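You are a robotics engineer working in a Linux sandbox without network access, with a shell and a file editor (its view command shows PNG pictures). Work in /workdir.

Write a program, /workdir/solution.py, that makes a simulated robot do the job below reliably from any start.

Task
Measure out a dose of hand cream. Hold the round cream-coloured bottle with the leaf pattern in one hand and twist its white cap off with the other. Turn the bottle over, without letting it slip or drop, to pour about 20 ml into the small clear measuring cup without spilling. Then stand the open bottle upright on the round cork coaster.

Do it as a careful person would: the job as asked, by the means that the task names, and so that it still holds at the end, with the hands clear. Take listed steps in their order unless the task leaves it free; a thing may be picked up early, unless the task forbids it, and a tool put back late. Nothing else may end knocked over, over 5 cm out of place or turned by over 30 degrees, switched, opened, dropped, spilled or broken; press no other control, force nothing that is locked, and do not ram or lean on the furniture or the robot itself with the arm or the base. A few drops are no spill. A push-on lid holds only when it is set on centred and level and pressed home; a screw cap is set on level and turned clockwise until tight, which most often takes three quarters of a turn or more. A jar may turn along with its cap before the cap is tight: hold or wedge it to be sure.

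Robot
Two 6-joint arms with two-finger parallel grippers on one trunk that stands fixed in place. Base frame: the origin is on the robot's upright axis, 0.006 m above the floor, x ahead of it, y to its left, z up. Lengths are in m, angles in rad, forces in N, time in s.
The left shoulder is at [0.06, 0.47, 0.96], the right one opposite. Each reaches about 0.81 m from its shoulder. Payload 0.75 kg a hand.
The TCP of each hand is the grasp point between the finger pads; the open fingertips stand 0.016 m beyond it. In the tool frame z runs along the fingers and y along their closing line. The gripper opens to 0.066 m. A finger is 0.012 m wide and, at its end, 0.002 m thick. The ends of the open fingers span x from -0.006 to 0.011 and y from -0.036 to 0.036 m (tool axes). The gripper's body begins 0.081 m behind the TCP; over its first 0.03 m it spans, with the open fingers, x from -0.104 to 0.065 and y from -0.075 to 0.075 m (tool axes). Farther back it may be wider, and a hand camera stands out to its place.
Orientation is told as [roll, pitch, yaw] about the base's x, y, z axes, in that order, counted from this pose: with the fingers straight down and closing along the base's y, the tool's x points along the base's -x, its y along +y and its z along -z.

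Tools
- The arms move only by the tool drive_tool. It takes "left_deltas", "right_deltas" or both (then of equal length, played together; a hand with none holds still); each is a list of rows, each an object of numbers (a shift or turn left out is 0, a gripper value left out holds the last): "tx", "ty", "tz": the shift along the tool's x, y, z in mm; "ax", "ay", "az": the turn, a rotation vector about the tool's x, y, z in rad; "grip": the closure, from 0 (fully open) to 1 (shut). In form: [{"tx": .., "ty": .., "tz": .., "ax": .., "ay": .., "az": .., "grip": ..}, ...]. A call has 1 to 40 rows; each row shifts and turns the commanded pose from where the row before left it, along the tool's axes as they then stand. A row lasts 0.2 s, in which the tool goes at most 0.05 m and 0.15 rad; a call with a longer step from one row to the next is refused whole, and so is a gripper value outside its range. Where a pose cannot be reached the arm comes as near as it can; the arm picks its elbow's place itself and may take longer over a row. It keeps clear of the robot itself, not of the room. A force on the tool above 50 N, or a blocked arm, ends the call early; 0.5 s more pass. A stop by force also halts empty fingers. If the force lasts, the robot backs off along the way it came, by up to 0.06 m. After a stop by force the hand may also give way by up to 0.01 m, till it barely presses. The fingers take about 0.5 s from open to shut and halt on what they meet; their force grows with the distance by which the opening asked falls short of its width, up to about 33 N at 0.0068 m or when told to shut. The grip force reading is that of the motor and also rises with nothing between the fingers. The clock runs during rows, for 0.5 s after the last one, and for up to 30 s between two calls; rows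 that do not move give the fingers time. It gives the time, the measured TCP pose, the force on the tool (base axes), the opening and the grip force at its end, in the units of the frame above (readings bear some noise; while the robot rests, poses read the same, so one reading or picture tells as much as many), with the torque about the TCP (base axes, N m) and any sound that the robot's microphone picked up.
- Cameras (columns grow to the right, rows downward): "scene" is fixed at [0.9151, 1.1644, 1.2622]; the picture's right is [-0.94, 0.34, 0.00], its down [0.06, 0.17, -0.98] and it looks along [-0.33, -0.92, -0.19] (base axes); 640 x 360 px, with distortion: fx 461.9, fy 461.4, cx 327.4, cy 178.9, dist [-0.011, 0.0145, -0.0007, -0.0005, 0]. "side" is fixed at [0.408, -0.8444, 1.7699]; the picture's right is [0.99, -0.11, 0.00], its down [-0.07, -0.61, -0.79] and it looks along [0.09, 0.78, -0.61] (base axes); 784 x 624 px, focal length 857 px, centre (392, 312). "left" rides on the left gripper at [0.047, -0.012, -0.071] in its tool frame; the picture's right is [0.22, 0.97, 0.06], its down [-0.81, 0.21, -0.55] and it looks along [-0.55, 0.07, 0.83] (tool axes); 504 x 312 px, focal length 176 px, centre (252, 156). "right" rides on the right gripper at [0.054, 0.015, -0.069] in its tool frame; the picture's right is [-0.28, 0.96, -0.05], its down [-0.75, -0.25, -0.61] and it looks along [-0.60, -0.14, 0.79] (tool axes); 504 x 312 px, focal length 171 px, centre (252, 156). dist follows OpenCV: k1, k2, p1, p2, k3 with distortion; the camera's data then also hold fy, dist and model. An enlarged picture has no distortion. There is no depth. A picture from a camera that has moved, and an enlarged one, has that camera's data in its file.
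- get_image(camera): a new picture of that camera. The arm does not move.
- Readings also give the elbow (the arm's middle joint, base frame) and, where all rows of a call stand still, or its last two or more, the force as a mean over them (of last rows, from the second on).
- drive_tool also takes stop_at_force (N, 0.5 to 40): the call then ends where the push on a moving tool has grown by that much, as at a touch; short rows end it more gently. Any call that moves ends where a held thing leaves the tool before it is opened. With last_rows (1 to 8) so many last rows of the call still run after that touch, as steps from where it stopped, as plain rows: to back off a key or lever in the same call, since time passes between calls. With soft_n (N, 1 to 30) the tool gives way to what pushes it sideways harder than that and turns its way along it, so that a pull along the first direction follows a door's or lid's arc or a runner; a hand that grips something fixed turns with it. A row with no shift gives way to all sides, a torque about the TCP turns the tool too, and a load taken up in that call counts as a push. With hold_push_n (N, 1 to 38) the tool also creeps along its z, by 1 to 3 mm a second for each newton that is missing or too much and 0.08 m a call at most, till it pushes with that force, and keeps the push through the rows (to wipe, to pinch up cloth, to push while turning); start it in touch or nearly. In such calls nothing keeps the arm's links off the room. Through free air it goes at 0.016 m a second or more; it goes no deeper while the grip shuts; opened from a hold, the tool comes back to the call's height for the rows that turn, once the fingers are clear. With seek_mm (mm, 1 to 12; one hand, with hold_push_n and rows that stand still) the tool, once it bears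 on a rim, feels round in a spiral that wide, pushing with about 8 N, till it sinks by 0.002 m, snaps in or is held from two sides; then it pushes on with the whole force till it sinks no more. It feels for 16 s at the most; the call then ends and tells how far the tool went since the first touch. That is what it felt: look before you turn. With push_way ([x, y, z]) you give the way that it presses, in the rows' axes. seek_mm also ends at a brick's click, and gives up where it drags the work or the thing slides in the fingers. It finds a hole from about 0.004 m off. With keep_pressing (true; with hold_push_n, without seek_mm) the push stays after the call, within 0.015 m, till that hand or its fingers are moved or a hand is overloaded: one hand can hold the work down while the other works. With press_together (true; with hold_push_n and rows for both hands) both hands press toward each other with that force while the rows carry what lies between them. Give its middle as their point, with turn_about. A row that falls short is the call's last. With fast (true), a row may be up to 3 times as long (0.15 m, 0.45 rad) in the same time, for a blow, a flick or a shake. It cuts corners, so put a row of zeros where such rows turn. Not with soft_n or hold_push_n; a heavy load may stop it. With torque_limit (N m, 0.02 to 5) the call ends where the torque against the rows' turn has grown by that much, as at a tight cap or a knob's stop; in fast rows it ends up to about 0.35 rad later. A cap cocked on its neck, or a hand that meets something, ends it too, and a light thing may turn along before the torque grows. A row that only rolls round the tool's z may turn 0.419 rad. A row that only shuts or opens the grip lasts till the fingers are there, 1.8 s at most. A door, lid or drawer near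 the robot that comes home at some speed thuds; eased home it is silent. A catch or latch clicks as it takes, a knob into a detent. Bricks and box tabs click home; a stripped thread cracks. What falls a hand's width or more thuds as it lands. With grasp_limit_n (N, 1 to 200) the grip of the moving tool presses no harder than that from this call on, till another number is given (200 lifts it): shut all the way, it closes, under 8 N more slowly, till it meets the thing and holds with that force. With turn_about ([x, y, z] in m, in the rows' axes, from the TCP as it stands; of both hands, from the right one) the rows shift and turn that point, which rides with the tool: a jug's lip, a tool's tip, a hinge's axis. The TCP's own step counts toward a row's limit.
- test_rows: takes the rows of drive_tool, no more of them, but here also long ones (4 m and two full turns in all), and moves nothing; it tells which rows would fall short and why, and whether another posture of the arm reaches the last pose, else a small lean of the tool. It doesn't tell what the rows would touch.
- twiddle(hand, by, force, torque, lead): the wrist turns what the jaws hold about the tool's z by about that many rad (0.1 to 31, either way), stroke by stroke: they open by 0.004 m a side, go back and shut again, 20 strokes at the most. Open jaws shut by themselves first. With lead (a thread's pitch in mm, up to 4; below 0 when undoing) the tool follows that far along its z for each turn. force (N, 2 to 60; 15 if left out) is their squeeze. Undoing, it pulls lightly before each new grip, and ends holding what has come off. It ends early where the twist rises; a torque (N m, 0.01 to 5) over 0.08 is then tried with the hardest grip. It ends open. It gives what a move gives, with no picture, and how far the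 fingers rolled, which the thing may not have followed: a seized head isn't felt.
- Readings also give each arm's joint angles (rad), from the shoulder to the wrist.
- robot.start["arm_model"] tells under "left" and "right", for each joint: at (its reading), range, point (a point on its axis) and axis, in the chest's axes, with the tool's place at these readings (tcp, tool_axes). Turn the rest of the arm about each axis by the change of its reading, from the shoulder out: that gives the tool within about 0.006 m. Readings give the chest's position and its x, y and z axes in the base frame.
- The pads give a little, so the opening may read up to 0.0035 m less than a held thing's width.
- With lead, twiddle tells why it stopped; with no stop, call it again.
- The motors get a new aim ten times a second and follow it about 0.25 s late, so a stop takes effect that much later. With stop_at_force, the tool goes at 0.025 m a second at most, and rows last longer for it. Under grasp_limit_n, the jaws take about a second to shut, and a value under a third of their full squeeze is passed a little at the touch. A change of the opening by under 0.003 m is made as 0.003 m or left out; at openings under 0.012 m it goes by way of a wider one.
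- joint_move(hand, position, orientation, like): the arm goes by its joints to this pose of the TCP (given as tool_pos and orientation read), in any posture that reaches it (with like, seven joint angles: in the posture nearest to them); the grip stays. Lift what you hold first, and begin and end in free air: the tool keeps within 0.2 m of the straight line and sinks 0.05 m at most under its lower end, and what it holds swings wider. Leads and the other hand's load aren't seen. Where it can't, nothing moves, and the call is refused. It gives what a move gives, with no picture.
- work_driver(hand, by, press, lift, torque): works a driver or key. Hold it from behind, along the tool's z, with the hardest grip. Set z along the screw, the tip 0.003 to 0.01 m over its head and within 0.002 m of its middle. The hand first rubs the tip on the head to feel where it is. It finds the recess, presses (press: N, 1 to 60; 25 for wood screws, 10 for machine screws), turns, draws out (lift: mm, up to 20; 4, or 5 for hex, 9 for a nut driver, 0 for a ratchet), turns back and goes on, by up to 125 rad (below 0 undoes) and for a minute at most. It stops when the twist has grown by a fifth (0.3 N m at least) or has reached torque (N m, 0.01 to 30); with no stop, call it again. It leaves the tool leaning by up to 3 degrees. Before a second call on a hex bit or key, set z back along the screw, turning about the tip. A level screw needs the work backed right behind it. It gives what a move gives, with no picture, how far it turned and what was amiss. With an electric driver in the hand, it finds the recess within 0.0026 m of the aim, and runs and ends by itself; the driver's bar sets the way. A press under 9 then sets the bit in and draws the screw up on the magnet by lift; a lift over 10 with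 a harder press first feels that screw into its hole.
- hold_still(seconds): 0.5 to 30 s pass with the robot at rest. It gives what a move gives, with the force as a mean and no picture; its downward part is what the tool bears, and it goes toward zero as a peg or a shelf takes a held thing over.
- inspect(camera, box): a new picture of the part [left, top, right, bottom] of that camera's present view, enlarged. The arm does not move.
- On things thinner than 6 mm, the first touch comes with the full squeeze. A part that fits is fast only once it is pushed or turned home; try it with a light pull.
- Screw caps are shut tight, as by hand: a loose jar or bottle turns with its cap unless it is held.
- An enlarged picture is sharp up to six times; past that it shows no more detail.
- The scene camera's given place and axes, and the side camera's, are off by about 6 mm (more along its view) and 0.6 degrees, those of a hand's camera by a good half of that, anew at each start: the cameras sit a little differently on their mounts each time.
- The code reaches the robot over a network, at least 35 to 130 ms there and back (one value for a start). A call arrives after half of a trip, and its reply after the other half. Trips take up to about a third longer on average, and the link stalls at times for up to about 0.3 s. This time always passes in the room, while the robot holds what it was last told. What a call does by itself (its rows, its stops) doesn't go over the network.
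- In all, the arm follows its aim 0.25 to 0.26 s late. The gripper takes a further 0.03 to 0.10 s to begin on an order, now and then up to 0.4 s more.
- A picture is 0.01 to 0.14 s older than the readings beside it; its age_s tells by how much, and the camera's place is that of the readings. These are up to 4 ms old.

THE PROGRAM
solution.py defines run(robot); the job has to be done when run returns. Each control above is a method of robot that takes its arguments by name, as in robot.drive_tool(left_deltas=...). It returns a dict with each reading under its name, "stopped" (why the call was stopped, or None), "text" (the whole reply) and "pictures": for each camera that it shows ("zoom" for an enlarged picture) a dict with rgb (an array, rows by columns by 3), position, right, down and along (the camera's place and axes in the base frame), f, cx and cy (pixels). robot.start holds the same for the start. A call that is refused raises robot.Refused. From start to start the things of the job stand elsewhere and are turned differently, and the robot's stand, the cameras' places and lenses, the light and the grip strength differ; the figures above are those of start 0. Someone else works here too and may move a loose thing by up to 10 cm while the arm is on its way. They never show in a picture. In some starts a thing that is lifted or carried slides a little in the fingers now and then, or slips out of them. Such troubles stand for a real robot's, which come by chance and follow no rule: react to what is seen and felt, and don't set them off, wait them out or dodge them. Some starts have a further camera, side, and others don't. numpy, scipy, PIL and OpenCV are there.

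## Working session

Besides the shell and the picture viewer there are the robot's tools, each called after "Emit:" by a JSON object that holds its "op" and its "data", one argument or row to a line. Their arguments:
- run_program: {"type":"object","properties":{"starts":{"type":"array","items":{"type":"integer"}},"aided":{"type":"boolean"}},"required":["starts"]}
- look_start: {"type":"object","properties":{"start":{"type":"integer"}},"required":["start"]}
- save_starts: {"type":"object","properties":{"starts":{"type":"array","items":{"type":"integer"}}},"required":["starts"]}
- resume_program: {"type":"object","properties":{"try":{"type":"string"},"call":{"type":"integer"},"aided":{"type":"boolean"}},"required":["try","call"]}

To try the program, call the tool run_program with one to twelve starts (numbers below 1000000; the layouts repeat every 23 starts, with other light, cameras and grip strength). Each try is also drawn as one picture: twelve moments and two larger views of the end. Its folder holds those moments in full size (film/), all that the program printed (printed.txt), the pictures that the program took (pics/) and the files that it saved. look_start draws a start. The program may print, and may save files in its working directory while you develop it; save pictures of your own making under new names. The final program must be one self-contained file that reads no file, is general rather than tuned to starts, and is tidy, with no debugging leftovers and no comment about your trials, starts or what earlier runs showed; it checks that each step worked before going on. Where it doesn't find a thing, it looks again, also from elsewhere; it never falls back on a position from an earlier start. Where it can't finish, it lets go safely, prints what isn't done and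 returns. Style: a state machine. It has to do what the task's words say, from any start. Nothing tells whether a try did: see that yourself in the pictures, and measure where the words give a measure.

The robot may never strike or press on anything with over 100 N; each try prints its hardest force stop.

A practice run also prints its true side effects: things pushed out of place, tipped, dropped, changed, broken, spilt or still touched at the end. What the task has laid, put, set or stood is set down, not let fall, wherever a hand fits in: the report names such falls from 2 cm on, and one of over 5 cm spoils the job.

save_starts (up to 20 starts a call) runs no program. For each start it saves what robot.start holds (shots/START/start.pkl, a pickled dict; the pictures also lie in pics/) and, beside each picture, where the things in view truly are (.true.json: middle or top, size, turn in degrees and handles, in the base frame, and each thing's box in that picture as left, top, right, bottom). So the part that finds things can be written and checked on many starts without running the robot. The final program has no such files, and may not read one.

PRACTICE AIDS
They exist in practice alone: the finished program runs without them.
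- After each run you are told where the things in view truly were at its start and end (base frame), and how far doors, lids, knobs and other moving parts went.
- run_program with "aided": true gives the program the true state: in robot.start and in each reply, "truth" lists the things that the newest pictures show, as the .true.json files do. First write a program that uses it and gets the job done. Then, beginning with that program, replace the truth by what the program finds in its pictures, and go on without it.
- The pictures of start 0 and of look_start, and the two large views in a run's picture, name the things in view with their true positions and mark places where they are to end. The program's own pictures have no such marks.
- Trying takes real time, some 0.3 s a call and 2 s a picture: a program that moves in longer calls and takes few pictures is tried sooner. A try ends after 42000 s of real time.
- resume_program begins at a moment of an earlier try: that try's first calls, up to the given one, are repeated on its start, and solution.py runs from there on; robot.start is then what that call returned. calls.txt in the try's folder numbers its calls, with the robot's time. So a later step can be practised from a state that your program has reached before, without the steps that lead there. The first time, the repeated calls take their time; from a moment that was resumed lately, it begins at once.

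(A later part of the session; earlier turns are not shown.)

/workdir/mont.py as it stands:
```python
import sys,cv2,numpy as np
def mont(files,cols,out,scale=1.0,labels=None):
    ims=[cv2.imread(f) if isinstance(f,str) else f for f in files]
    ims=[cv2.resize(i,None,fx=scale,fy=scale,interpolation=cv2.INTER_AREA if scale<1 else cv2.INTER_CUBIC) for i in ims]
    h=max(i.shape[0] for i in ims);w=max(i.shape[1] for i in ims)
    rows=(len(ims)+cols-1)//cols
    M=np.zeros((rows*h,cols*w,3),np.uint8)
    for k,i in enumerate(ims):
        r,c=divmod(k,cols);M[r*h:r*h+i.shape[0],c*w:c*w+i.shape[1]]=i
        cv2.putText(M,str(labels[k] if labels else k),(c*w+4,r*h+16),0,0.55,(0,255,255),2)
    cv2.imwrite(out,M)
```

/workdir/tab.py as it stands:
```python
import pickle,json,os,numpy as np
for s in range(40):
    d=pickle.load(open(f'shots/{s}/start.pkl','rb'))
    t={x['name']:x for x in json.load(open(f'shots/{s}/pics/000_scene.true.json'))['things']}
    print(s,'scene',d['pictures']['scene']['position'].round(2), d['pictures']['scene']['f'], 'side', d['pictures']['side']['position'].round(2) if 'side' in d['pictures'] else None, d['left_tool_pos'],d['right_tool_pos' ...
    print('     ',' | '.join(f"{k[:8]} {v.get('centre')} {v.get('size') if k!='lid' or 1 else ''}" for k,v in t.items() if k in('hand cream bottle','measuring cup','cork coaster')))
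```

View /workdir/v/a.png

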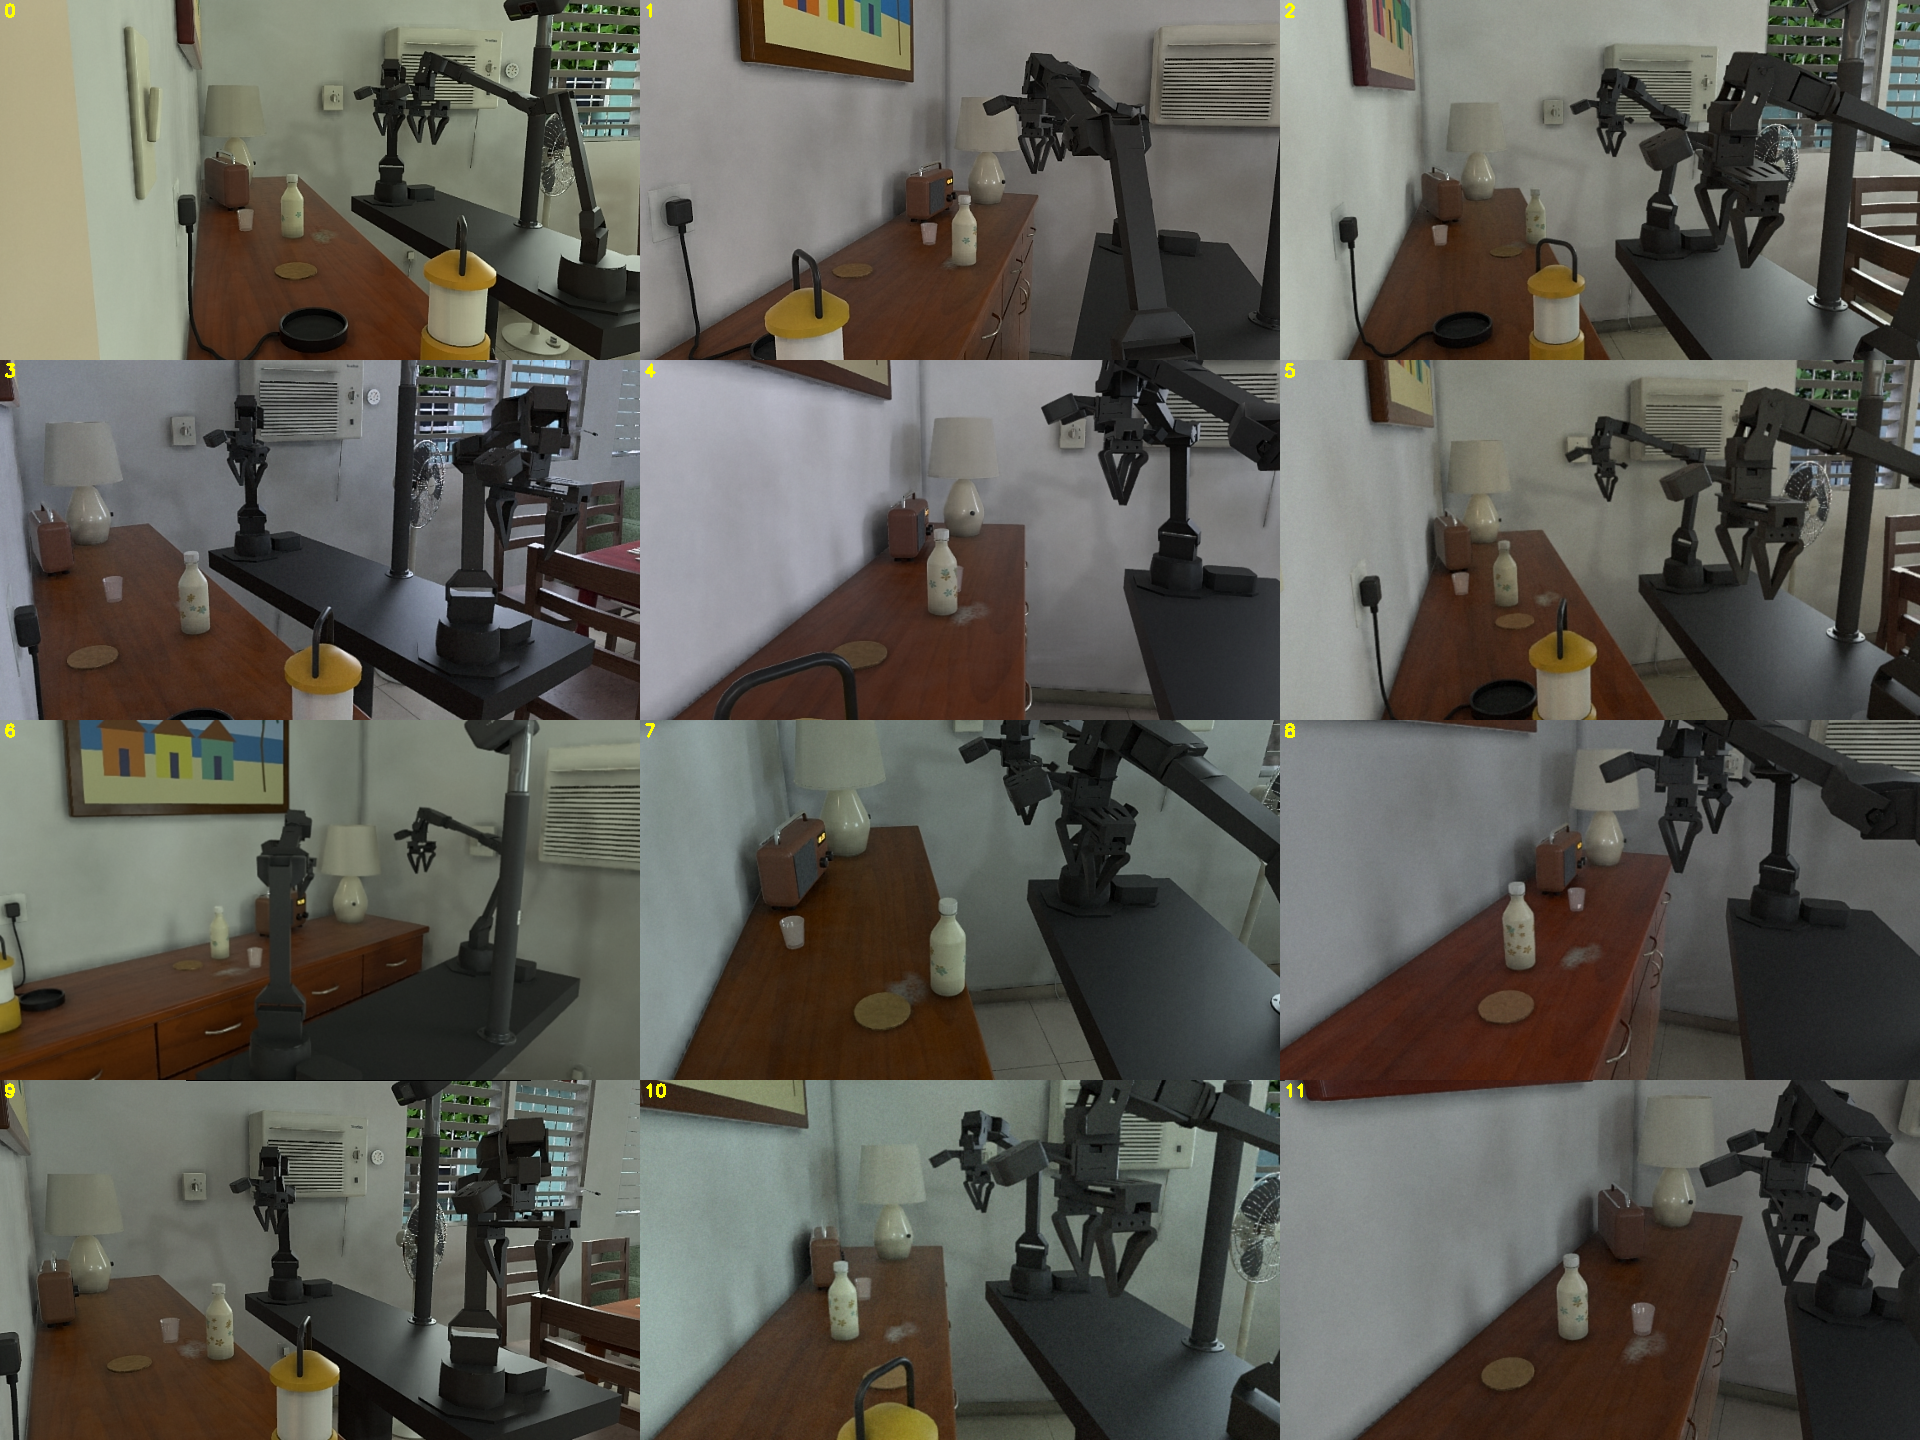

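View /workdir/v/b.png

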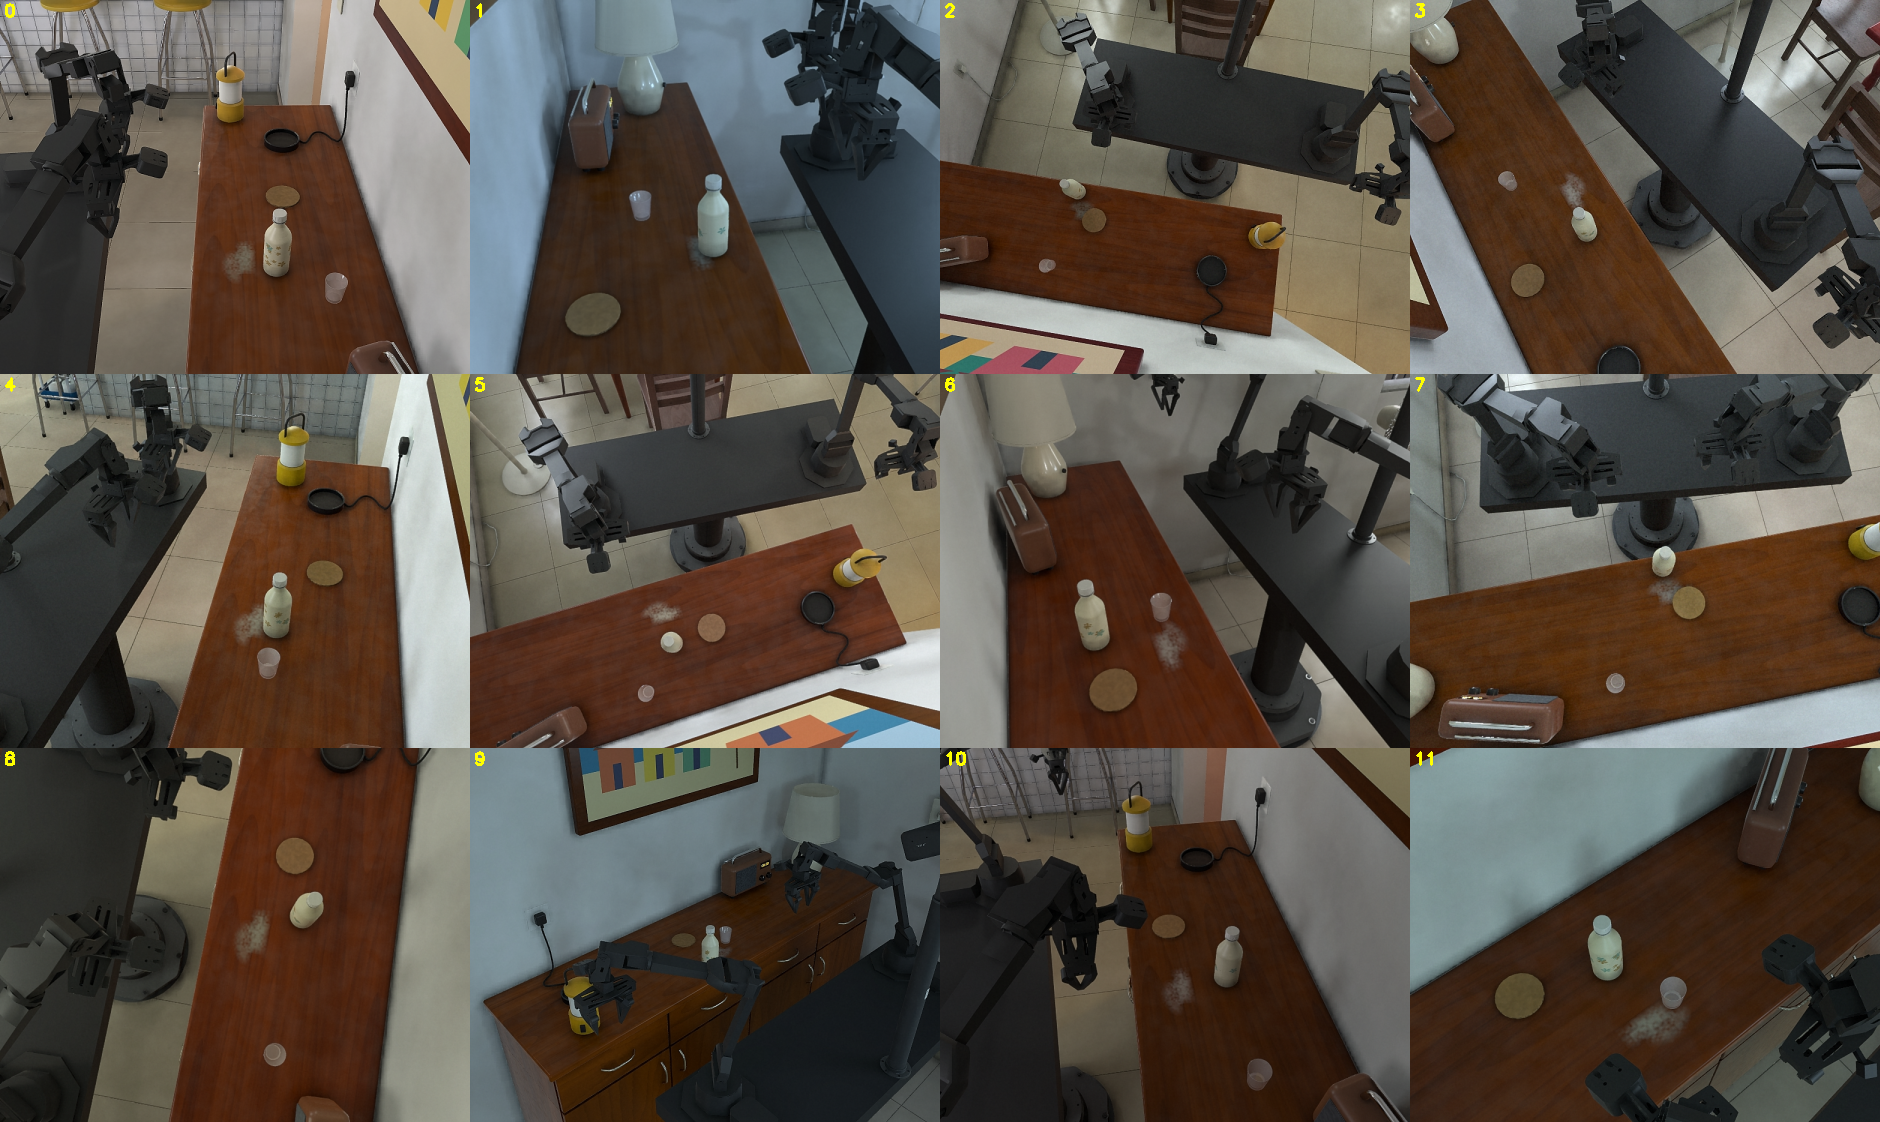

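```bash
cd /workdir; python3 -c "
from mont import *
r=list(range(12,32))
mont([f'shots/{s}/pics/000_scene.png' for s in r],4,'v/a.png',0.75,labels=r)
"
cat > solution.py <<'E'
import numpy as np, os, sys, time
def run(robot):
    print(os.getcwd(), sys.version, os.path.exists('/workdir/tab.py'), os.cpu_count())
    print([a for a in dir(robot) if not a.startswith('_')])
    print(robot.start.get('truth'))
    r=robot.inspect(camera='side',box=[400,340,540,470]); print({k:v for k,v in r.items() if k not in('pictures','text')}); print(r['text'])
    print({k:(v if k!='rgb' else v.shape) for k,v in r['pictures']['zoom'].items()})
    r=robot.inspect(camera='side',box=[500,430,630,530])
    r=robot.inspect(camera='scene',box=[220,168,330,245])
    print({k:(v if k!='rgb' else v.shape) for k,v in r['pictures']['zoom'].items()})
    r=robot.inspect(camera='left',box=[0,0,504,312])
    print({k:(v if k!='rgb' else v.shape) for k,v in r['pictures']['zoom'].items()})
    r=robot.inspect(camera='left',box=[150,50,400,250])
    print({k:(v if k!='rgb' else v.shape) for k,v in r['pictures']['zoom'].items()})
    def show(r): print(r['time_s'],r['left_tool_pos'],r['left_orientation'],r['left_contact_force'],r['left_joint angles'],r['stopped'],list(r['pictures']))
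    r=robot.drive_tool(left_deltas=[{}]); show(r); print(r['text'])
    for i in range(3):
        r=robot.drive_tool(left_deltas=[{'ty':20}]*3); show(r)
    for i in range(3):
        r=robot.drive_tool(left_deltas=[{'tx':-20}]); show(r)
    for i in range(3):
        r=robot.drive_tool(left_deltas=[{}]); show(r)
    for i in range(6):
        r=robot.drive_tool(left_deltas=[{'tz':-2}]); show(r)
    for i in range(6):
        r=robot.drive_tool(left_deltas=[{'tz':2}]); show(r)
    for i in range(6):
        r=robot.drive_tool(left_deltas=[{'ty':-1}]); show(r)
    for i in range(6):
        r=robot.drive_tool(left_deltas=[{'ty':1}]); show(r)
    r=robot.test_rows(left_deltas=[{'tx':-600}]); print(r)
    r=robot.hold_still(seconds=1); print(r['text'])
E
```

```text
(no output)
```

View /workdir/v/a.png

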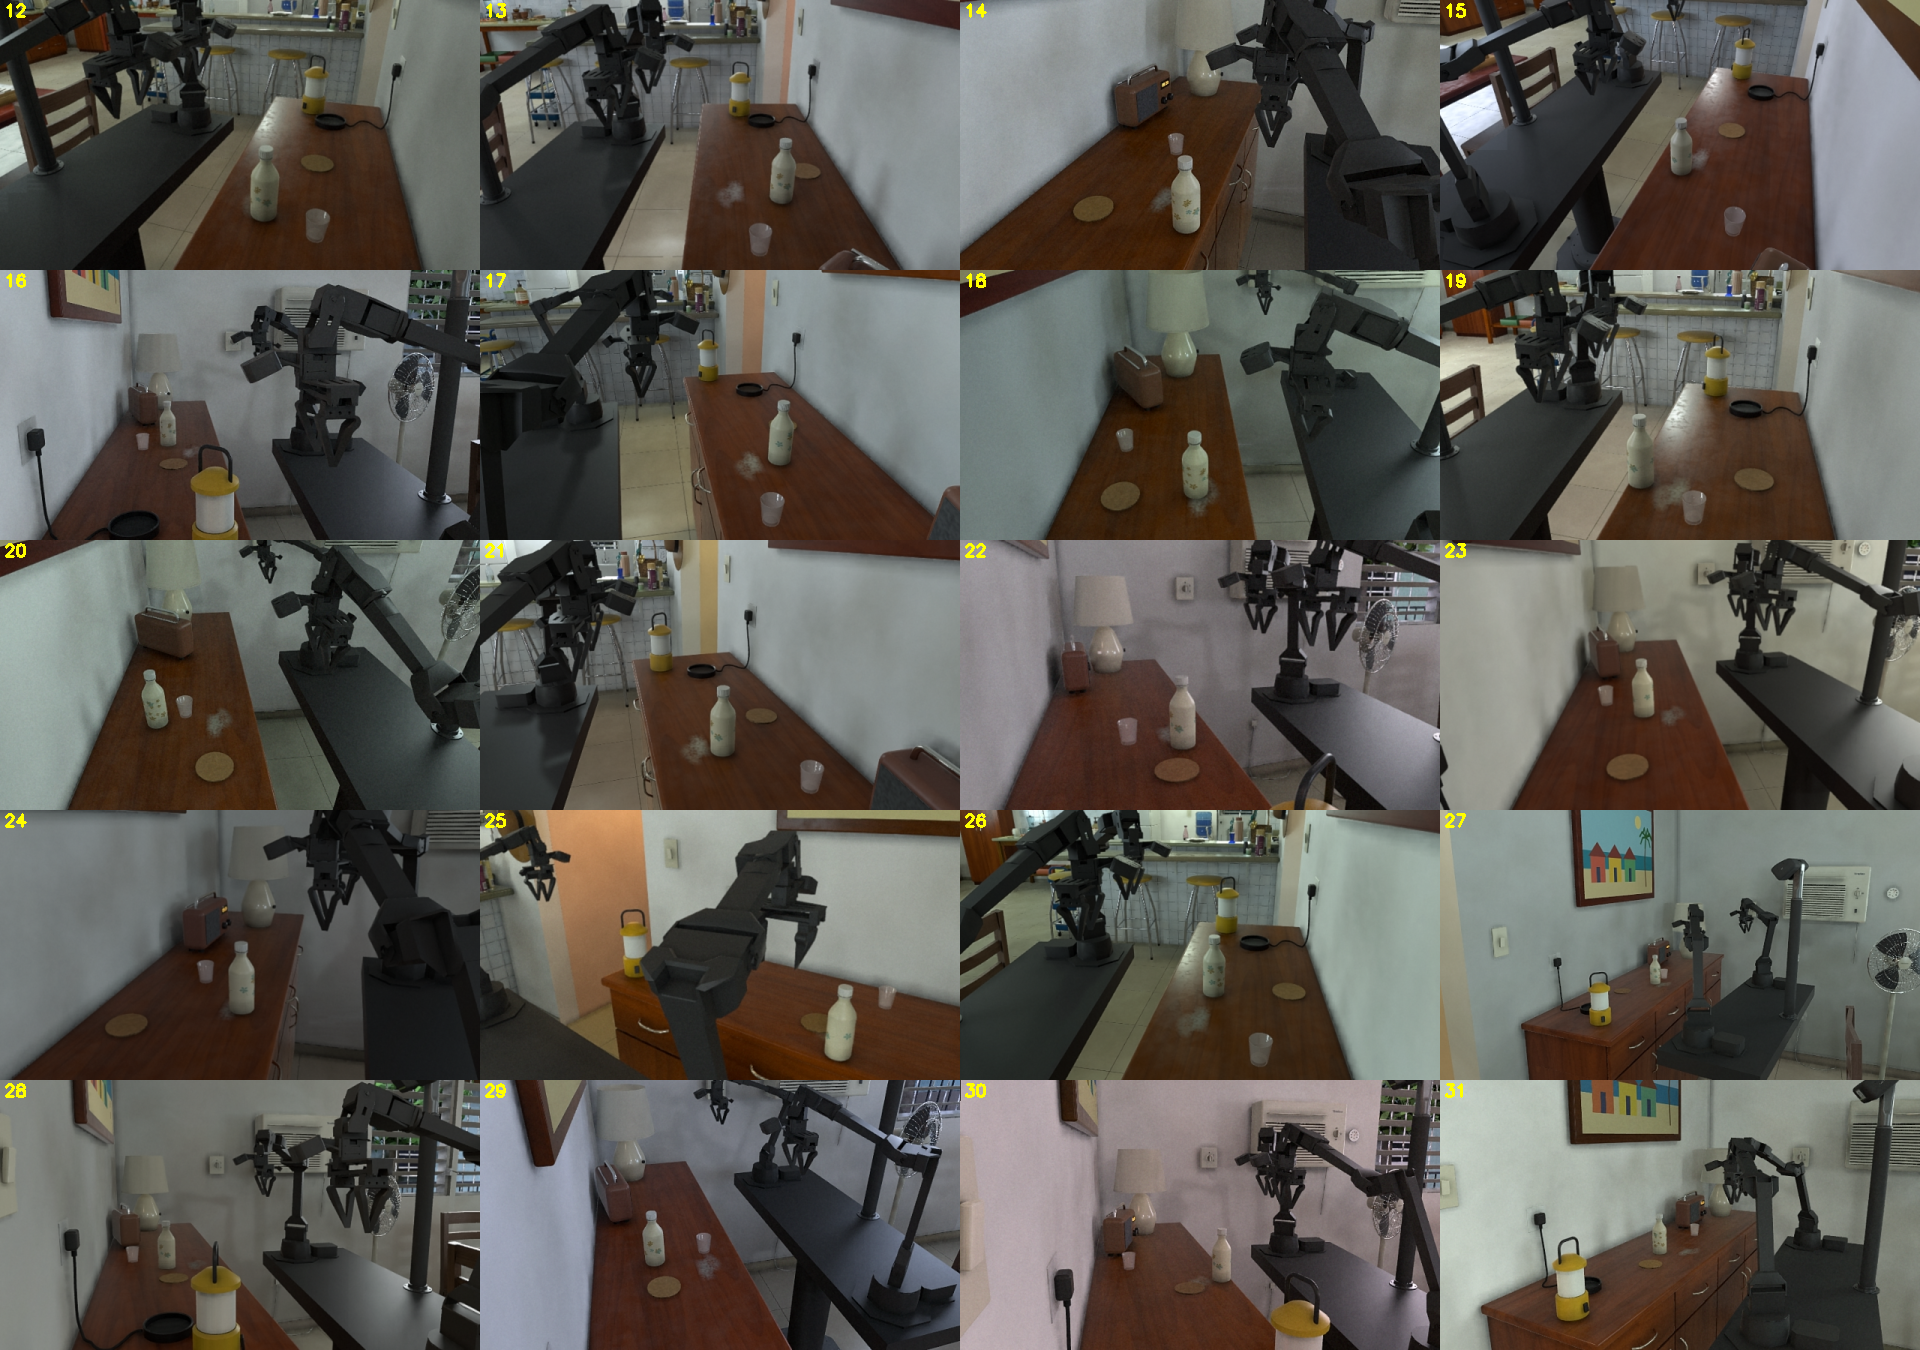

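Emit:
{"op": "run_program", "data": {
  "starts": [0],
  "aided": true
}}

```text
start 0: the program ran to its end; ended at 30 s after 41 calls; force stops 0; side effects: none; picture: runs/003_start0/film.png
truly, at the start (base frame, m): hand cream bottle middle [0.597, -0.02, 0.958], turned -32.0 degrees; measuring cup middle [0.708, -0.122, 0.902], turned 44.0 degrees; cork coaster middle [0.661, 0.239, 0.877], turned -142.0 degrees; lid middle [0.597, -0.02, 1.038], turned -32.0 degrees
truly, at the end (base frame, m): hand cream bottle middle [0.597, -0.02, 0.958], turned -32.0 degrees; measuring cup middle [0.708, -0.122, 0.902], turned 44.0 degrees; cork coaster middle [0.661, 0.239, 0.877], turned -142.0 degrees; lid middle [0.597, -0.02, 1.038], turned -32.0 degrees
.012, -0.002] [-7.8, 5.9, -9.4] [0.588, -0.082, 0.0, 1.358, 0.003, 1.876, 0.586] None []
25.3 [0.3258, 0.2921, 1.151] [0.003, 0.01, -0.002] [-9.2, 5.1, -10.0] [0.588, -0.082, 0.0, 1.358, 0.003, 1.876, 0.586] None []
26.1 [0.3259, 0.2922, 1.151] [0.003, 0.01, -0.002] [-3.9, 1.7, -2.6] [0.586, -0.082, 0.0, 1.358, 0.003, 1.876, 0.586] None []
26.9 [0.3263, 0.2928, 1.1509] [0.003, 0.01, -0.002] [-2.7, 0.3, -3.2] [0.585, -0.08, 0.0, 1.358, 0.003, 1.876, 0.583] None []
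27.6 [0.3268, 0.2937, 1.1512] [0.003, 0.01, -0.002] [0.6, -2.1, 1.9] [0.581, -0.08, 0.0, 1.358, 0.003, 1.876, 0.581] None []
28.4 [0.3272, 0.2942, 1.1512] [0.003, 0.01, -0.002] [0.7, -1.5, 3.0] [0.579, -0.08, 0.0, 1.358, 0.003, 1.876, 0.579] None []
{'stopped': None, 'text': 'left hand would fall short: row 1 (row 1: joint 5 at its end (1 is at the shoulder); short by 0.441 m and 0.0 rad; no clear posture reaches the last pose from here)', 'left hand would fall short': 'row 1 (row 1: joint 5 at its end (1 is at the shoulder); short by 0.441 m and 0.0 rad; no clear posture reaches the last pose from here)', 'truth': [{'name': 'hand cream bottle', 'centre': [0.597, -0.02, 0.958], 'size': [0.06, 0.06, 0.168], 'yaw': -32.0, 'tilt': 0, 'foot_top_z': [0.874, 1.042]}, {'name': 'measuring cup', 'centre': [0.708, -0.122, 0.902], 'size': [0.048, 0.047, 0.055], 'yaw': 44.0, 'tilt': 0, 'foot_top_z': [0.874, 0.93]}, {'name': 'cork coaster', 'centre': [0.661, 0.239, 0.877], 'size': [0.094, 0.094, 0.005], 'yaw': -142.0, 'tilt': 0, 'foot_top_z': [0.874, 0.879]}, {'name': 'lid', 'centre': [0.597, -0.02, 1.038], 'size': [0.03, 0.03, 0.016], 'yaw': -32.0, 'tilt': 0, 'foot_top_z': [1.03, 1.046]}], 'pictures': {}}
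time_s: 30.1
left_tool_pos: [0.3272, 0.2942, 1.1512]
left_orientation: [0.003, 0.012, -0.002]
left_contact_force: [1.5, -1.9, 1.9]
left_mean force: [1.21, -2.32, 2.5]
left_wrist_torque: [0.08, 0.08, 0.06]
left_gripper_width: 0.0659
left_gripper_force: 0.1
left_joint angles: [0.579, -0.08, 0.0, 1.358, 0.003, 1.876, 0.579]
left_elbow: [0.089, 0.451, 1.2639]
right_tool_pos: [0.2628, -0.1237, 1.1485]
right_orientation: [-0.011, 0.007, 0.0]
right_contact_force: [-3.5, -3.5, -4.8]
right_mean force: [-3.65, -4.28, -4.66]
right_wrist_torque: [0.19, -0.22, -0.07]
right_gripper_width: 0.0659
right_gripper_force: 0.1
right_joint angles: [1.04, 0.223, 0.0, 0.976, 0.002, 1.957, 1.04]
right_elbow: [0.1231, -0.362, 1.239]
chest position: [0.0002, 0.0, 0.9599]
chest axes: [[1.0, 0.0, 0.0], [0.0, 1.0, 0.0], [0.0, 0.0, 1.0]]
```

```bash
cd /workdir; ls runs runs/003_start0 runs/003_start0/pics | head -60; cat runs/003_start0/printed.txt | cut -c1-900 | head -130; head runs/003_start0/calls.txt
```

```text
runs:
003_start0

runs/003_start0:
calls.txt
film
film.png
pics
printed.txt
solution.py

runs/003_start0/pics:
000_left.json
000_left.png
000_right.json
000_right.png
000_scene.json
000_scene.png
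000_side.json
000_side.png
001_zoom.json
001_zoom.png
002_zoom.json
002_zoom.png
003_zoom.json
003_zoom.png
004_zoom.json
004_zoom.png
005_zoom.json
005_zoom.png
/workdir/runs/003_start0 3.13.15 (main, Aug  5 2026, 12:25:43) [GCC 15.3.0] True 2
['Refused', 'start']
[{'name': 'hand cream bottle', 'centre': [0.597, -0.02, 0.958], 'size': [0.06, 0.06, 0.168], 'yaw': -32.0, 'tilt': 0, 'foot_top_z': [0.874, 1.042]}, {'name': 'measuring cup', 'centre': [0.708, -0.122, 0.902], 'size': [0.048, 0.047, 0.055], 'yaw': 44.0, 'tilt': 0, 'foot_top_z': [0.874, 0.93]}, {'name': 'cork coaster', 'centre': [0.661, 0.239, 0.877], 'size': [0.094, 0.094, 0.005], 'yaw': -142.0, 'tilt': 0, 'foot_top_z': [0.874, 0.879]}, {'name': 'lid', 'centre': [0.597, -0.02, 1.038], 'size': [0.03, 0.03, 0.016], 'yaw': -32.0, 'tilt': 0, 'foot_top_z': [1.03, 1.046]}]
{'stopped': None, '4.80 times; it has an f, cx and cy of its own': '', 'truth': [{'name': 'hand cream bottle', 'centre': [0.597, -0.02, 0.958], 'size': [0.06, 0.06, 0.168], 'yaw': -32.0, 'tilt': 0, 'foot_top_z': [0.874, 1.042]}, {'name': 'measuring cup', 'centre': [0.708, -0.122, 0.902], 'size': [0.048, 0.047, 0.055], 'yaw': 44.0, 'tilt': 0, 'foot_top_z': [0.874, 0.93]}, {'name': 'cork coaster', 'centre': [0.661, 0.239, 0.877], 'size': [0.094, 0.094, 0.005], 'yaw': -142.0, 'tilt': 0, 'foot_top_z': [0.874, 0.879]}, {'name': 'lid', 'centre': [0.597, -0.02, 1.038], 'size': [0.03, 0.03, 0.016], 'yaw': -32.0, 'tilt': 0, 'foot_top_z': [1.03, 1.046]}]}
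4.80 times; it has an f, cx and cy of its own
{'position': array([ 0.408 , -0.8444,  1.7699]), 'right': array([ 0.9935, -0.1137,  0.    ]), 'down': array([-0.0699, -0.6107, -0.7887]), 'along': array([ 0.0897,  0.7836, -0.6147]), 'f': 4114.6, 'cx': 17.6, 'cy': -134.4, 'age_s': 0.026, 'rgb': (624, 784, 3)}
{'position': array([0.9151, 1.1644, 1.2622]), 'right': array([-0.9411,  0.3382,  0.    ]), 'down': array([ 0.0627,  0.1744, -0.9827]), 'along': array([-0.3323, -0.9248, -0.1853]), 'f': 2146.9, 'cx': 563.6, 'cy': 50.5, 'age_s': 0.04, 'rgb': (358, 640, 3)}
{'position': array([0.222 , 0.1015, 1.2211]), 'right': array([-0.2191,  0.9747, -0.044 ]), 'down': array([0.8093, 0.2068, 0.5498]), 'along': array([ 0.545 ,  0.0848, -0.8341]), 'f': 175.9, 'cx': 252.0, 'cy': 156.0, 'age_s': 0.052, 'rgb': (312, 504, 3)}
{'position': array([0.222 , 0.1015, 1.2211]), 'right': array([-0.2191,  0.9747, -0.044 ]), 'down': array([0.8092, 0.2068, 0.5499]), 'along': array([ 0.5452,  0.0849, -0.834 ]), 'f': 274.5, 'cx': 216.1, 'cy': 165.4, 'age_s': 0.032, 'rgb': (312, 504, 3)}
1.3 [0.2677, 0.1142, 1.1488] [0.01, 0.004, 0.0] [-3.4, 7.9, -8.1] [1.044, 0.269, 0.0, 0.908, -0.002, 1.977, 1.042] None []
time_s: 1.3
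left_tool_pos: [0.2677, 0.1142, 1.1488]
left_orientation: [0.01, 0.004, 0.0]
left_contact_force: [-3.4, 7.9, -8.1]
left_mean force: [-3.21, 7.32, -7.46]
left_wrist_torque: [-0.36, -0.12, -0.02]
left_gripper_width: 0.0659
left_gripper_force: 0.0
left_joint angles: [1.044, 0.269, 0.0, 0.908, -0.002, 1.977, 1.042]
left_elbow: [0.129, 0.351, 1.2328]
right_tool_pos: [0.2628, -0.1237, 1.1485]
right_orientation: [-0.011, 0.007, 0.0]
right_contact_force: [-3.3, -3.9, -4.6]
right_mean force: [-3.23, -4.76, -4.88]
right_wrist_torque: [0.18, -0.2, -0.05]
right_gripper_width: 0.0659
right_gripper_force: 0.0
right_joint angles: [1.04, 0.223, 0.0, 0.976, 0.002, 1.957, 1.04]
right_elbow: [0.1231, -0.362, 1.239]
left joints allow a turn about the tool's z of: [4.014, -1.92]
chest position: [0.0002, 0.0, 0.9599]
chest axes: [[1.0, 0.0, 0.0], [0.0, 1.0, 0.0], [0.0, 0.0, 1.0]]
2.4 [0.2681, 0.1696, 1.144] [0.024, 0.016, 0.0] [9.2, -15.2, 11.2] [0.965, 0.086, 0.0, 1.182, -0.002, 1.904, 0.963] None []
3.8 [0.2687, 0.2315, 1.1459] [0.019, 0.016, 0.0] [10.4, -12.2, 10.6] [0.852, -0.087, 0.0, 1.382, 0.0, 1.873, 0.852] None []
5.0 [0.2689, 0.2921, 1.1482] [0.01, 0.016, -0.002] [9.3, -8.6, 8.5] [0.703, -0.23, 0.0, 1.524, 0.003, 1.868, 0.702] None []
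5.8 [0.2829, 0.2972, 1.1513] [0.004, 0.009, -0.002] [-8.8, 5.1, -9.7] [0.656, -0.209, 0.0, 1.491, 0.003, 1.868, 0.656] None []
6.5 [0.3038, 0.2971, 1.1513] [0.002, 0.009, -0.002] [-10.7, 5.3, -10.6] [0.616, -0.154, 0.0, 1.436, 0.003, 1.868, 0.614] None []
7.3 [0.3243, 0.2963, 1.1521] [0.0, 0.005, -0.002] [-10.3, 6.1, -11.8] [0.579, -0.098, 0.0, 1.374, 0.003, 1.871, 0.578] None []
8.1 [0.3248, 0.2962, 1.1521] [0.0, 0.005, -0.002] [-10.7, 6.0, -11.7] [0.578, -0.096, 0.0, 1.37, 0.003, 1.871, 0.578] None []
8.9 [0.3248, 0.2962, 1.1521] [0.0, 0.005, -0.002] [-12.4, 5.9, -11.0] [0.578, -0.096, 0.0, 1.37, 0.003, 1.871, 0.578] None []
9.7 [0.3248, 0.2962, 1.1521] [0.0, 0.005, -0.002] [-11.2, 6.8, -11.8] [0.578, -0.096, 0.0, 1.37, 0.003, 1.871, 0.578] None []
10.4 [0.3258, 0.2956, 1.1532] [0.0, 0.005, -0.002] [-9.9, 6.6, -11.1] [0.578, -0.091, 0.0, 1.361, 0.003, 1.876, 0.578] None []
11.2 [0.3255, 0.296, 1.1552] [0.0, 0.005, -0.002] [-9.5, 5.4, -11.4] [0.578, -0.089, 0.0, 1.353, 0.003, 1.883, 0.578] None []
12.0 [0.3256, 0.2962, 1.1572] [-0.002, 0.005, -0.002] [-10.7, 6.8, -12.3] [0.578, -0.089, 0.0, 1.344, 0.003, 1.89, 0.576] None []
12.8 [0.3259, 0.2962, 1.1593] [-0.002, 0.005, -0.002] [-10.4, 6.5, -11.8] [0.578, -0.086, 0.0, 1.333, 0.003, 1.897, 0.576] None []
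13.5 [0.3258, 0.296, 1.1617] [-0.002, 0.005, -0.002] [-10.5, 5.6, -11.7] [0.578, -0.082, 0.0, 1.323, 0.003, 1.906, 0.576] None []
14.3 [0.3252, 0.2967, 1.1636] [0.0, 0.005, -0.002] [-10.5, 6.6, -12.1] [0.578, -0.082, 0.0, 1.316, 0.003, 1.913, 0.576] None []
15.1 [0.3256, 0.2965, 1.1636] [0.0, 0.005, -0.002] [-4.4, 1.7, -0.5] [0.578, -0.08, 0.0, 1.314, 0.003, 1.913, 0.576] None []
15.8 [0.3263, 0.2958, 1.1626] [-0.002, 0.003, -0.002] [2.0, -1.9, 7.8] [0.578, -0.08, 0.0, 1.318, 0.003, 1.908, 0.576] None []
16.6 [0.3269, 0.2955, 1.1594] [0.0, 0.005, -0.002] [3.2, -2.7, 7.7] [0.578, -0.08, 0.0, 1.328, 0.003, 1.899, 0.576] None []
17.4 [0.3269, 0.2955, 1.1562] [0.001, 0.009, -0.002] [5.3, -4.3, 8.6] [0.578, -0.08, 0.0, 1.34, 0.003, 1.89, 0.576] None []
18.2 [0.3274, 0.2951, 1.1538] [0.001, 0.009, -0.002] [5.6, -3.7, 9.4] [0.578, -0.08, 0.0, 1.347, 0.003, 1.883, 0.576] None []
18.9 [0.3278, 0.2949, 1.1513] [0.003, 0.011, -0.002] [6.2, -4.4, 8.9] [0.578, -0.08, 0.0, 1.356, 0.003, 1.878, 0.576] None []
19.7 [0.3275, 0.2951, 1.1506] [0.003, 0.012, -0.002] [1.5, 0.3, 1.8] [0.578, -0.08, 0.0, 1.36, 0.003, 1.876, 0.576] None []
20.5 [0.3273, 0.2948, 1.1506] [0.003, 0.012, -0.002] [-0.3, 1.0, 0.4] [0.578, -0.08, 0.0, 1.36, 0.003, 1.876, 0.576] None []
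21.3 [0.3266, 0.2938, 1.1507] [0.003, 0.012, -0.002] [-1.0, 2.4, -2.1] [0.581, -0.082, 0.0, 1.36, 0.003, 1.876, 0.579] None []
22.1 [0.3266, 0.2937, 1.1507] [0.003, 0.012, -0.002] [-2.7, 4.0, -3.9] [0.583, -0.082, 0.0, 1.36, 0.003, 1.876, 0.581] None []
22.9 [0.3261, 0.2929, 1.1505] [0.003, 0.012, -0.002] [-5.2, 3.2, -5.7] [0.585, -0.082, 0.0, 1.36, 0.003, 1.876, 0.585] None []
23.7 [0.3258, 0.2922, 1.1509] [0.003, 0.012, -0.002] [-8.7, 7.5, -10.2] [0.588, -0.082, 0.0, 1.358, 0.003, 1.876, 0.586] None []
24.5 [0.3258, 0.2922, 1.1509] [0.003, 0.012, -0.002] [-7.8, 5.9, -9.4] [0.588, -0.082, 0.0, 1.358, 0.003, 1.876, 0.586] None []
25.3 [0.3258, 0.2921, 1.151] [0.003, 0.01, -0.002] [-9.2, 5.1, -10.0] [0.588, -0.082, 0.0, 1.358, 0.003, 1.876, 0.586] None []
26.1 [0.3259, 0.2922, 1.151] [0.003, 0.01, -0.002] [-3.9, 1.7, -2.6] [0.586, -0.082, 0.0, 1.358, 0.003, 1.876, 0.586] None []
26.9 [0.3263, 0.2928, 1.1509] [0.003, 0.01, -0.002] [-2.7, 0.3, -3.2] [0.585, -0.08, 0.0, 1.358, 0.003, 1.876, 0.583] None []
27.6 [0.3268, 0.2937, 1.1512] [0.003, 0.01, -0.002] [0.6, -2.1, 1.9] [0.581, -0.08, 0.0, 1.358, 0.003, 1.876, 0.581] None []
28.4 [0.3272, 0.2942, 1.1512] [0.003, 0.01, -0.002] [0.7, -1.5, 3.0] [0.579, -0.08, 0.0, 1.358, 0.003, 1.876, 0.579] None []
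{'stopped': None, 'text': 'left hand would fall short: row 1 (row 1: joint 5 at its end (1 is at the shoulder); short by 0.441 m and 0.0 rad; no clear posture reaches the last pose from here)', 'left hand would fall short': 'row 1 (row 1: joint 5 at its end (1 is at the shoulder); short by 0.441 m and 0.0 rad; no clear posture reaches the last pose from here)', 'truth': [{'name': 'hand cream bottle', 'centre': [0.597, -0.02, 0.958], 'size': [0.06, 0.06, 0.168], 'yaw': -32.0, 'tilt': 0, 'foot_top_z': [0.874, 1.042]}, {'name': 'measuring cup', 'centre': [0.708, -0.122, 0.902], 'size': [0.048, 0.047, 0.055], 'yaw': 44.0, 'tilt': 0, 'foot_top_z': [0.874, 0.93]}, {'name': 'cork coaster', 'centre': [0.661, 0.239, 0.877], 'size': [0.094, 0.094, 0.005], 'yaw': -142.0, 'tilt': 0, 'foot_top_z': [0.874, 0.879]}, {'name': 'lid', 'centre': [0.597, -0.02, 1.038], 'size': [0.03, 0.03, 0.016], 'yaw': -3
time_s: 30.1
left_tool_pos: [0.3272, 0.2942, 1.1512]
left_orientation: [0.003, 0.012, -0.002]
left_contact_force: [1.5, -1.9, 1.9]
left_mean force: [1.21, -2.32, 2.5]
left_wrist_torque: [0.08, 0.08, 0.06]
left_gripper_width: 0.0659
left_gripper_force: 0.1
left_joint angles: [0.579, -0.08, 0.0, 1.358, 0.003, 1.876, 0.579]
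left_elbow: [0.089, 0.451, 1.2639]
right_tool_pos: [0.2628, -0.1237, 1.1485]
right_orientation: [-0.011, 0.007, 0.0]
right_contact_force: [-3.5, -3.5, -4.8]
right_mean force: [-3.65, -4.28, -4.66]
right_wrist_torque: [0.19, -0.22, -0.07]
right_gripper_width: 0.0659
right_gripper_force: 0.1
right_joint angles: [1.04, 0.223, 0.0, 0.976, 0.002, 1.957, 1.04]
right_elbow: [0.1231, -0.362, 1.239]
chest position: [0.0002, 0.0, 0.9599]
chest axes: [[1.0, 0.0, 0.0], [0.0, 1.0, 0.0], [0.0, 0.0, 1.0]]
1 0.1 s inspect
2 0.1 s inspect
3 0.3 s inspect
4 0.4 s inspect
5 0.5 s inspect
6 1.3 s drive_tool
7 2.4 s drive_tool
8 3.8 s drive_tool
9 5.0 s drive_tool
10 5.8 s drive_tool
```

```bash
cd /workdir; python3 -c "
from mont import *
mont([f'runs/003_start0/pics/00{s}_zoom.png' for s in (1,2,3,4)],2,'v/a.png')
"
```

```text
(no output)
```

View /workdir/v/a.png

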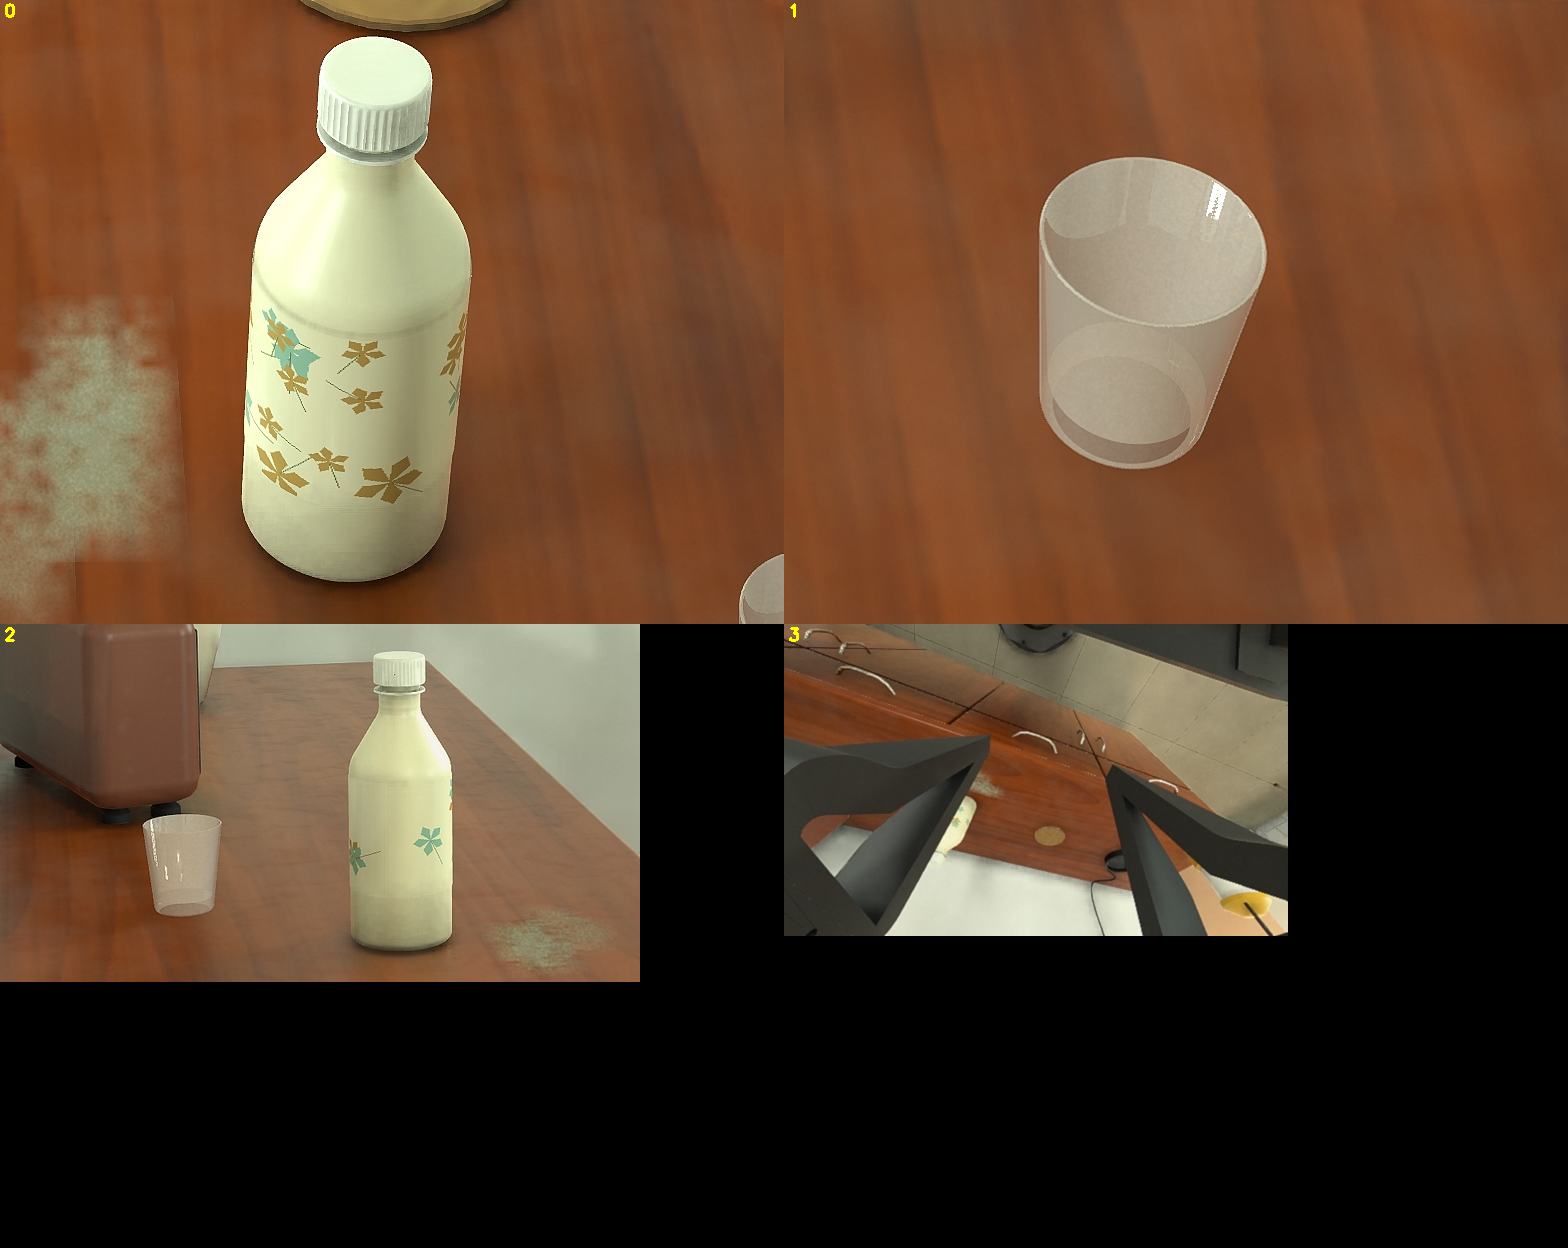

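Emit:
{"op": "save_starts", "data": {
  "starts": [100,257,1003,4567,9999,12345,54321,77777,100001,222222,333334,456789,500000,612345,700007,812346,900001,999999,314159,271828]
}}

```text
shots/100: start.pkl, pics/000_scene.true.json, pics/000_right.true.json, pics/000_left.true.json, pics/000_side.true.json
shots/257: start.pkl, pics/000_scene.true.json, pics/000_right.true.json, pics/000_left.true.json, pics/000_side.true.json
shots/1003: start.pkl, pics/000_scene.true.json, pics/000_right.true.json, pics/000_left.true.json, pics/000_side.true.json
shots/4567: start.pkl, pics/000_scene.true.json, pics/000_right.true.json, pics/000_left.true.json, pics/000_side.true.json
shots/9999: start.pkl, pics/000_scene.true.json, pics/000_right.true.json, pics/000_left.true.json, pics/000_side.true.json
shots/12345: start.pkl, pics/000_scene.true.json, pics/000_right.true.json, pics/000_left.true.json, pics/000_side.true.json
shots/54321: start.pkl, pics/000_scene.true.json, pics/000_right.true.json, pics/000_left.true.json, pics/000_side.true.json
shots/77777: start.pkl, pics/000_scene.true.json, pics/000_right.true.json, pics/000_left.true.json, pics/000_side.true.json
shots/100001: start.pkl, pics/000_scene.true.json, pics/000_right.true.json, pics/000_left.true.json, pics/000_side.true.json
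shots/222222: start.pkl, pics/000_scene.true.json, pics/000_right.true.json, pics/000_left.true.json, pics/000_side.true.json
shots/333334: start.pkl, pics/000_scene.true.json, pics/000_right.true.json, pics/000_left.true.json, pics/000_side.true.json
shots/456789: start.pkl, pics/000_scene.true.json, pics/000_right.true.json, pics/000_left.true.json, pics/000_side.true.json
shots/500000: start.pkl, pics/000_scene.true.json, pics/000_right.true.json, pics/000_left.true.json, pics/000_side.true.json
shots/612345: start.pkl, pics/000_scene.true.json, pics/000_right.true.json, pics/000_left.true.json, pics/000_side.true.json
shots/700007: start.pkl, pics/000_scene.true.json, pics/000_right.true.json, pics/000_left.true.json, pics/000_side.true.json
shots/812346: start.pkl, pics/000_scene.true.json, pics/000_right.true.json, pics/000_left.true.json, pics/000_side.true.json
shots/900001: start.pkl, pics/000_scene.true.json, pics/000_right.true.json, pics/000_left.true.json, pics/000_side.true.json
shots/999999: start.pkl, pics/000_scene.true.json, pics/000_right.true.json, pics/000_left.true.json, pics/000_side.true.json
shots/314159: start.pkl, pics/000_scene.true.json, pics/000_right.true.json, pics/000_left.true.json, pics/000_side.true.json
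shots/271828: start.pkl, pics/000_scene.true.json, pics/000_right.true.json, pics/000_left.true.json, pics/000_side.true.json
```

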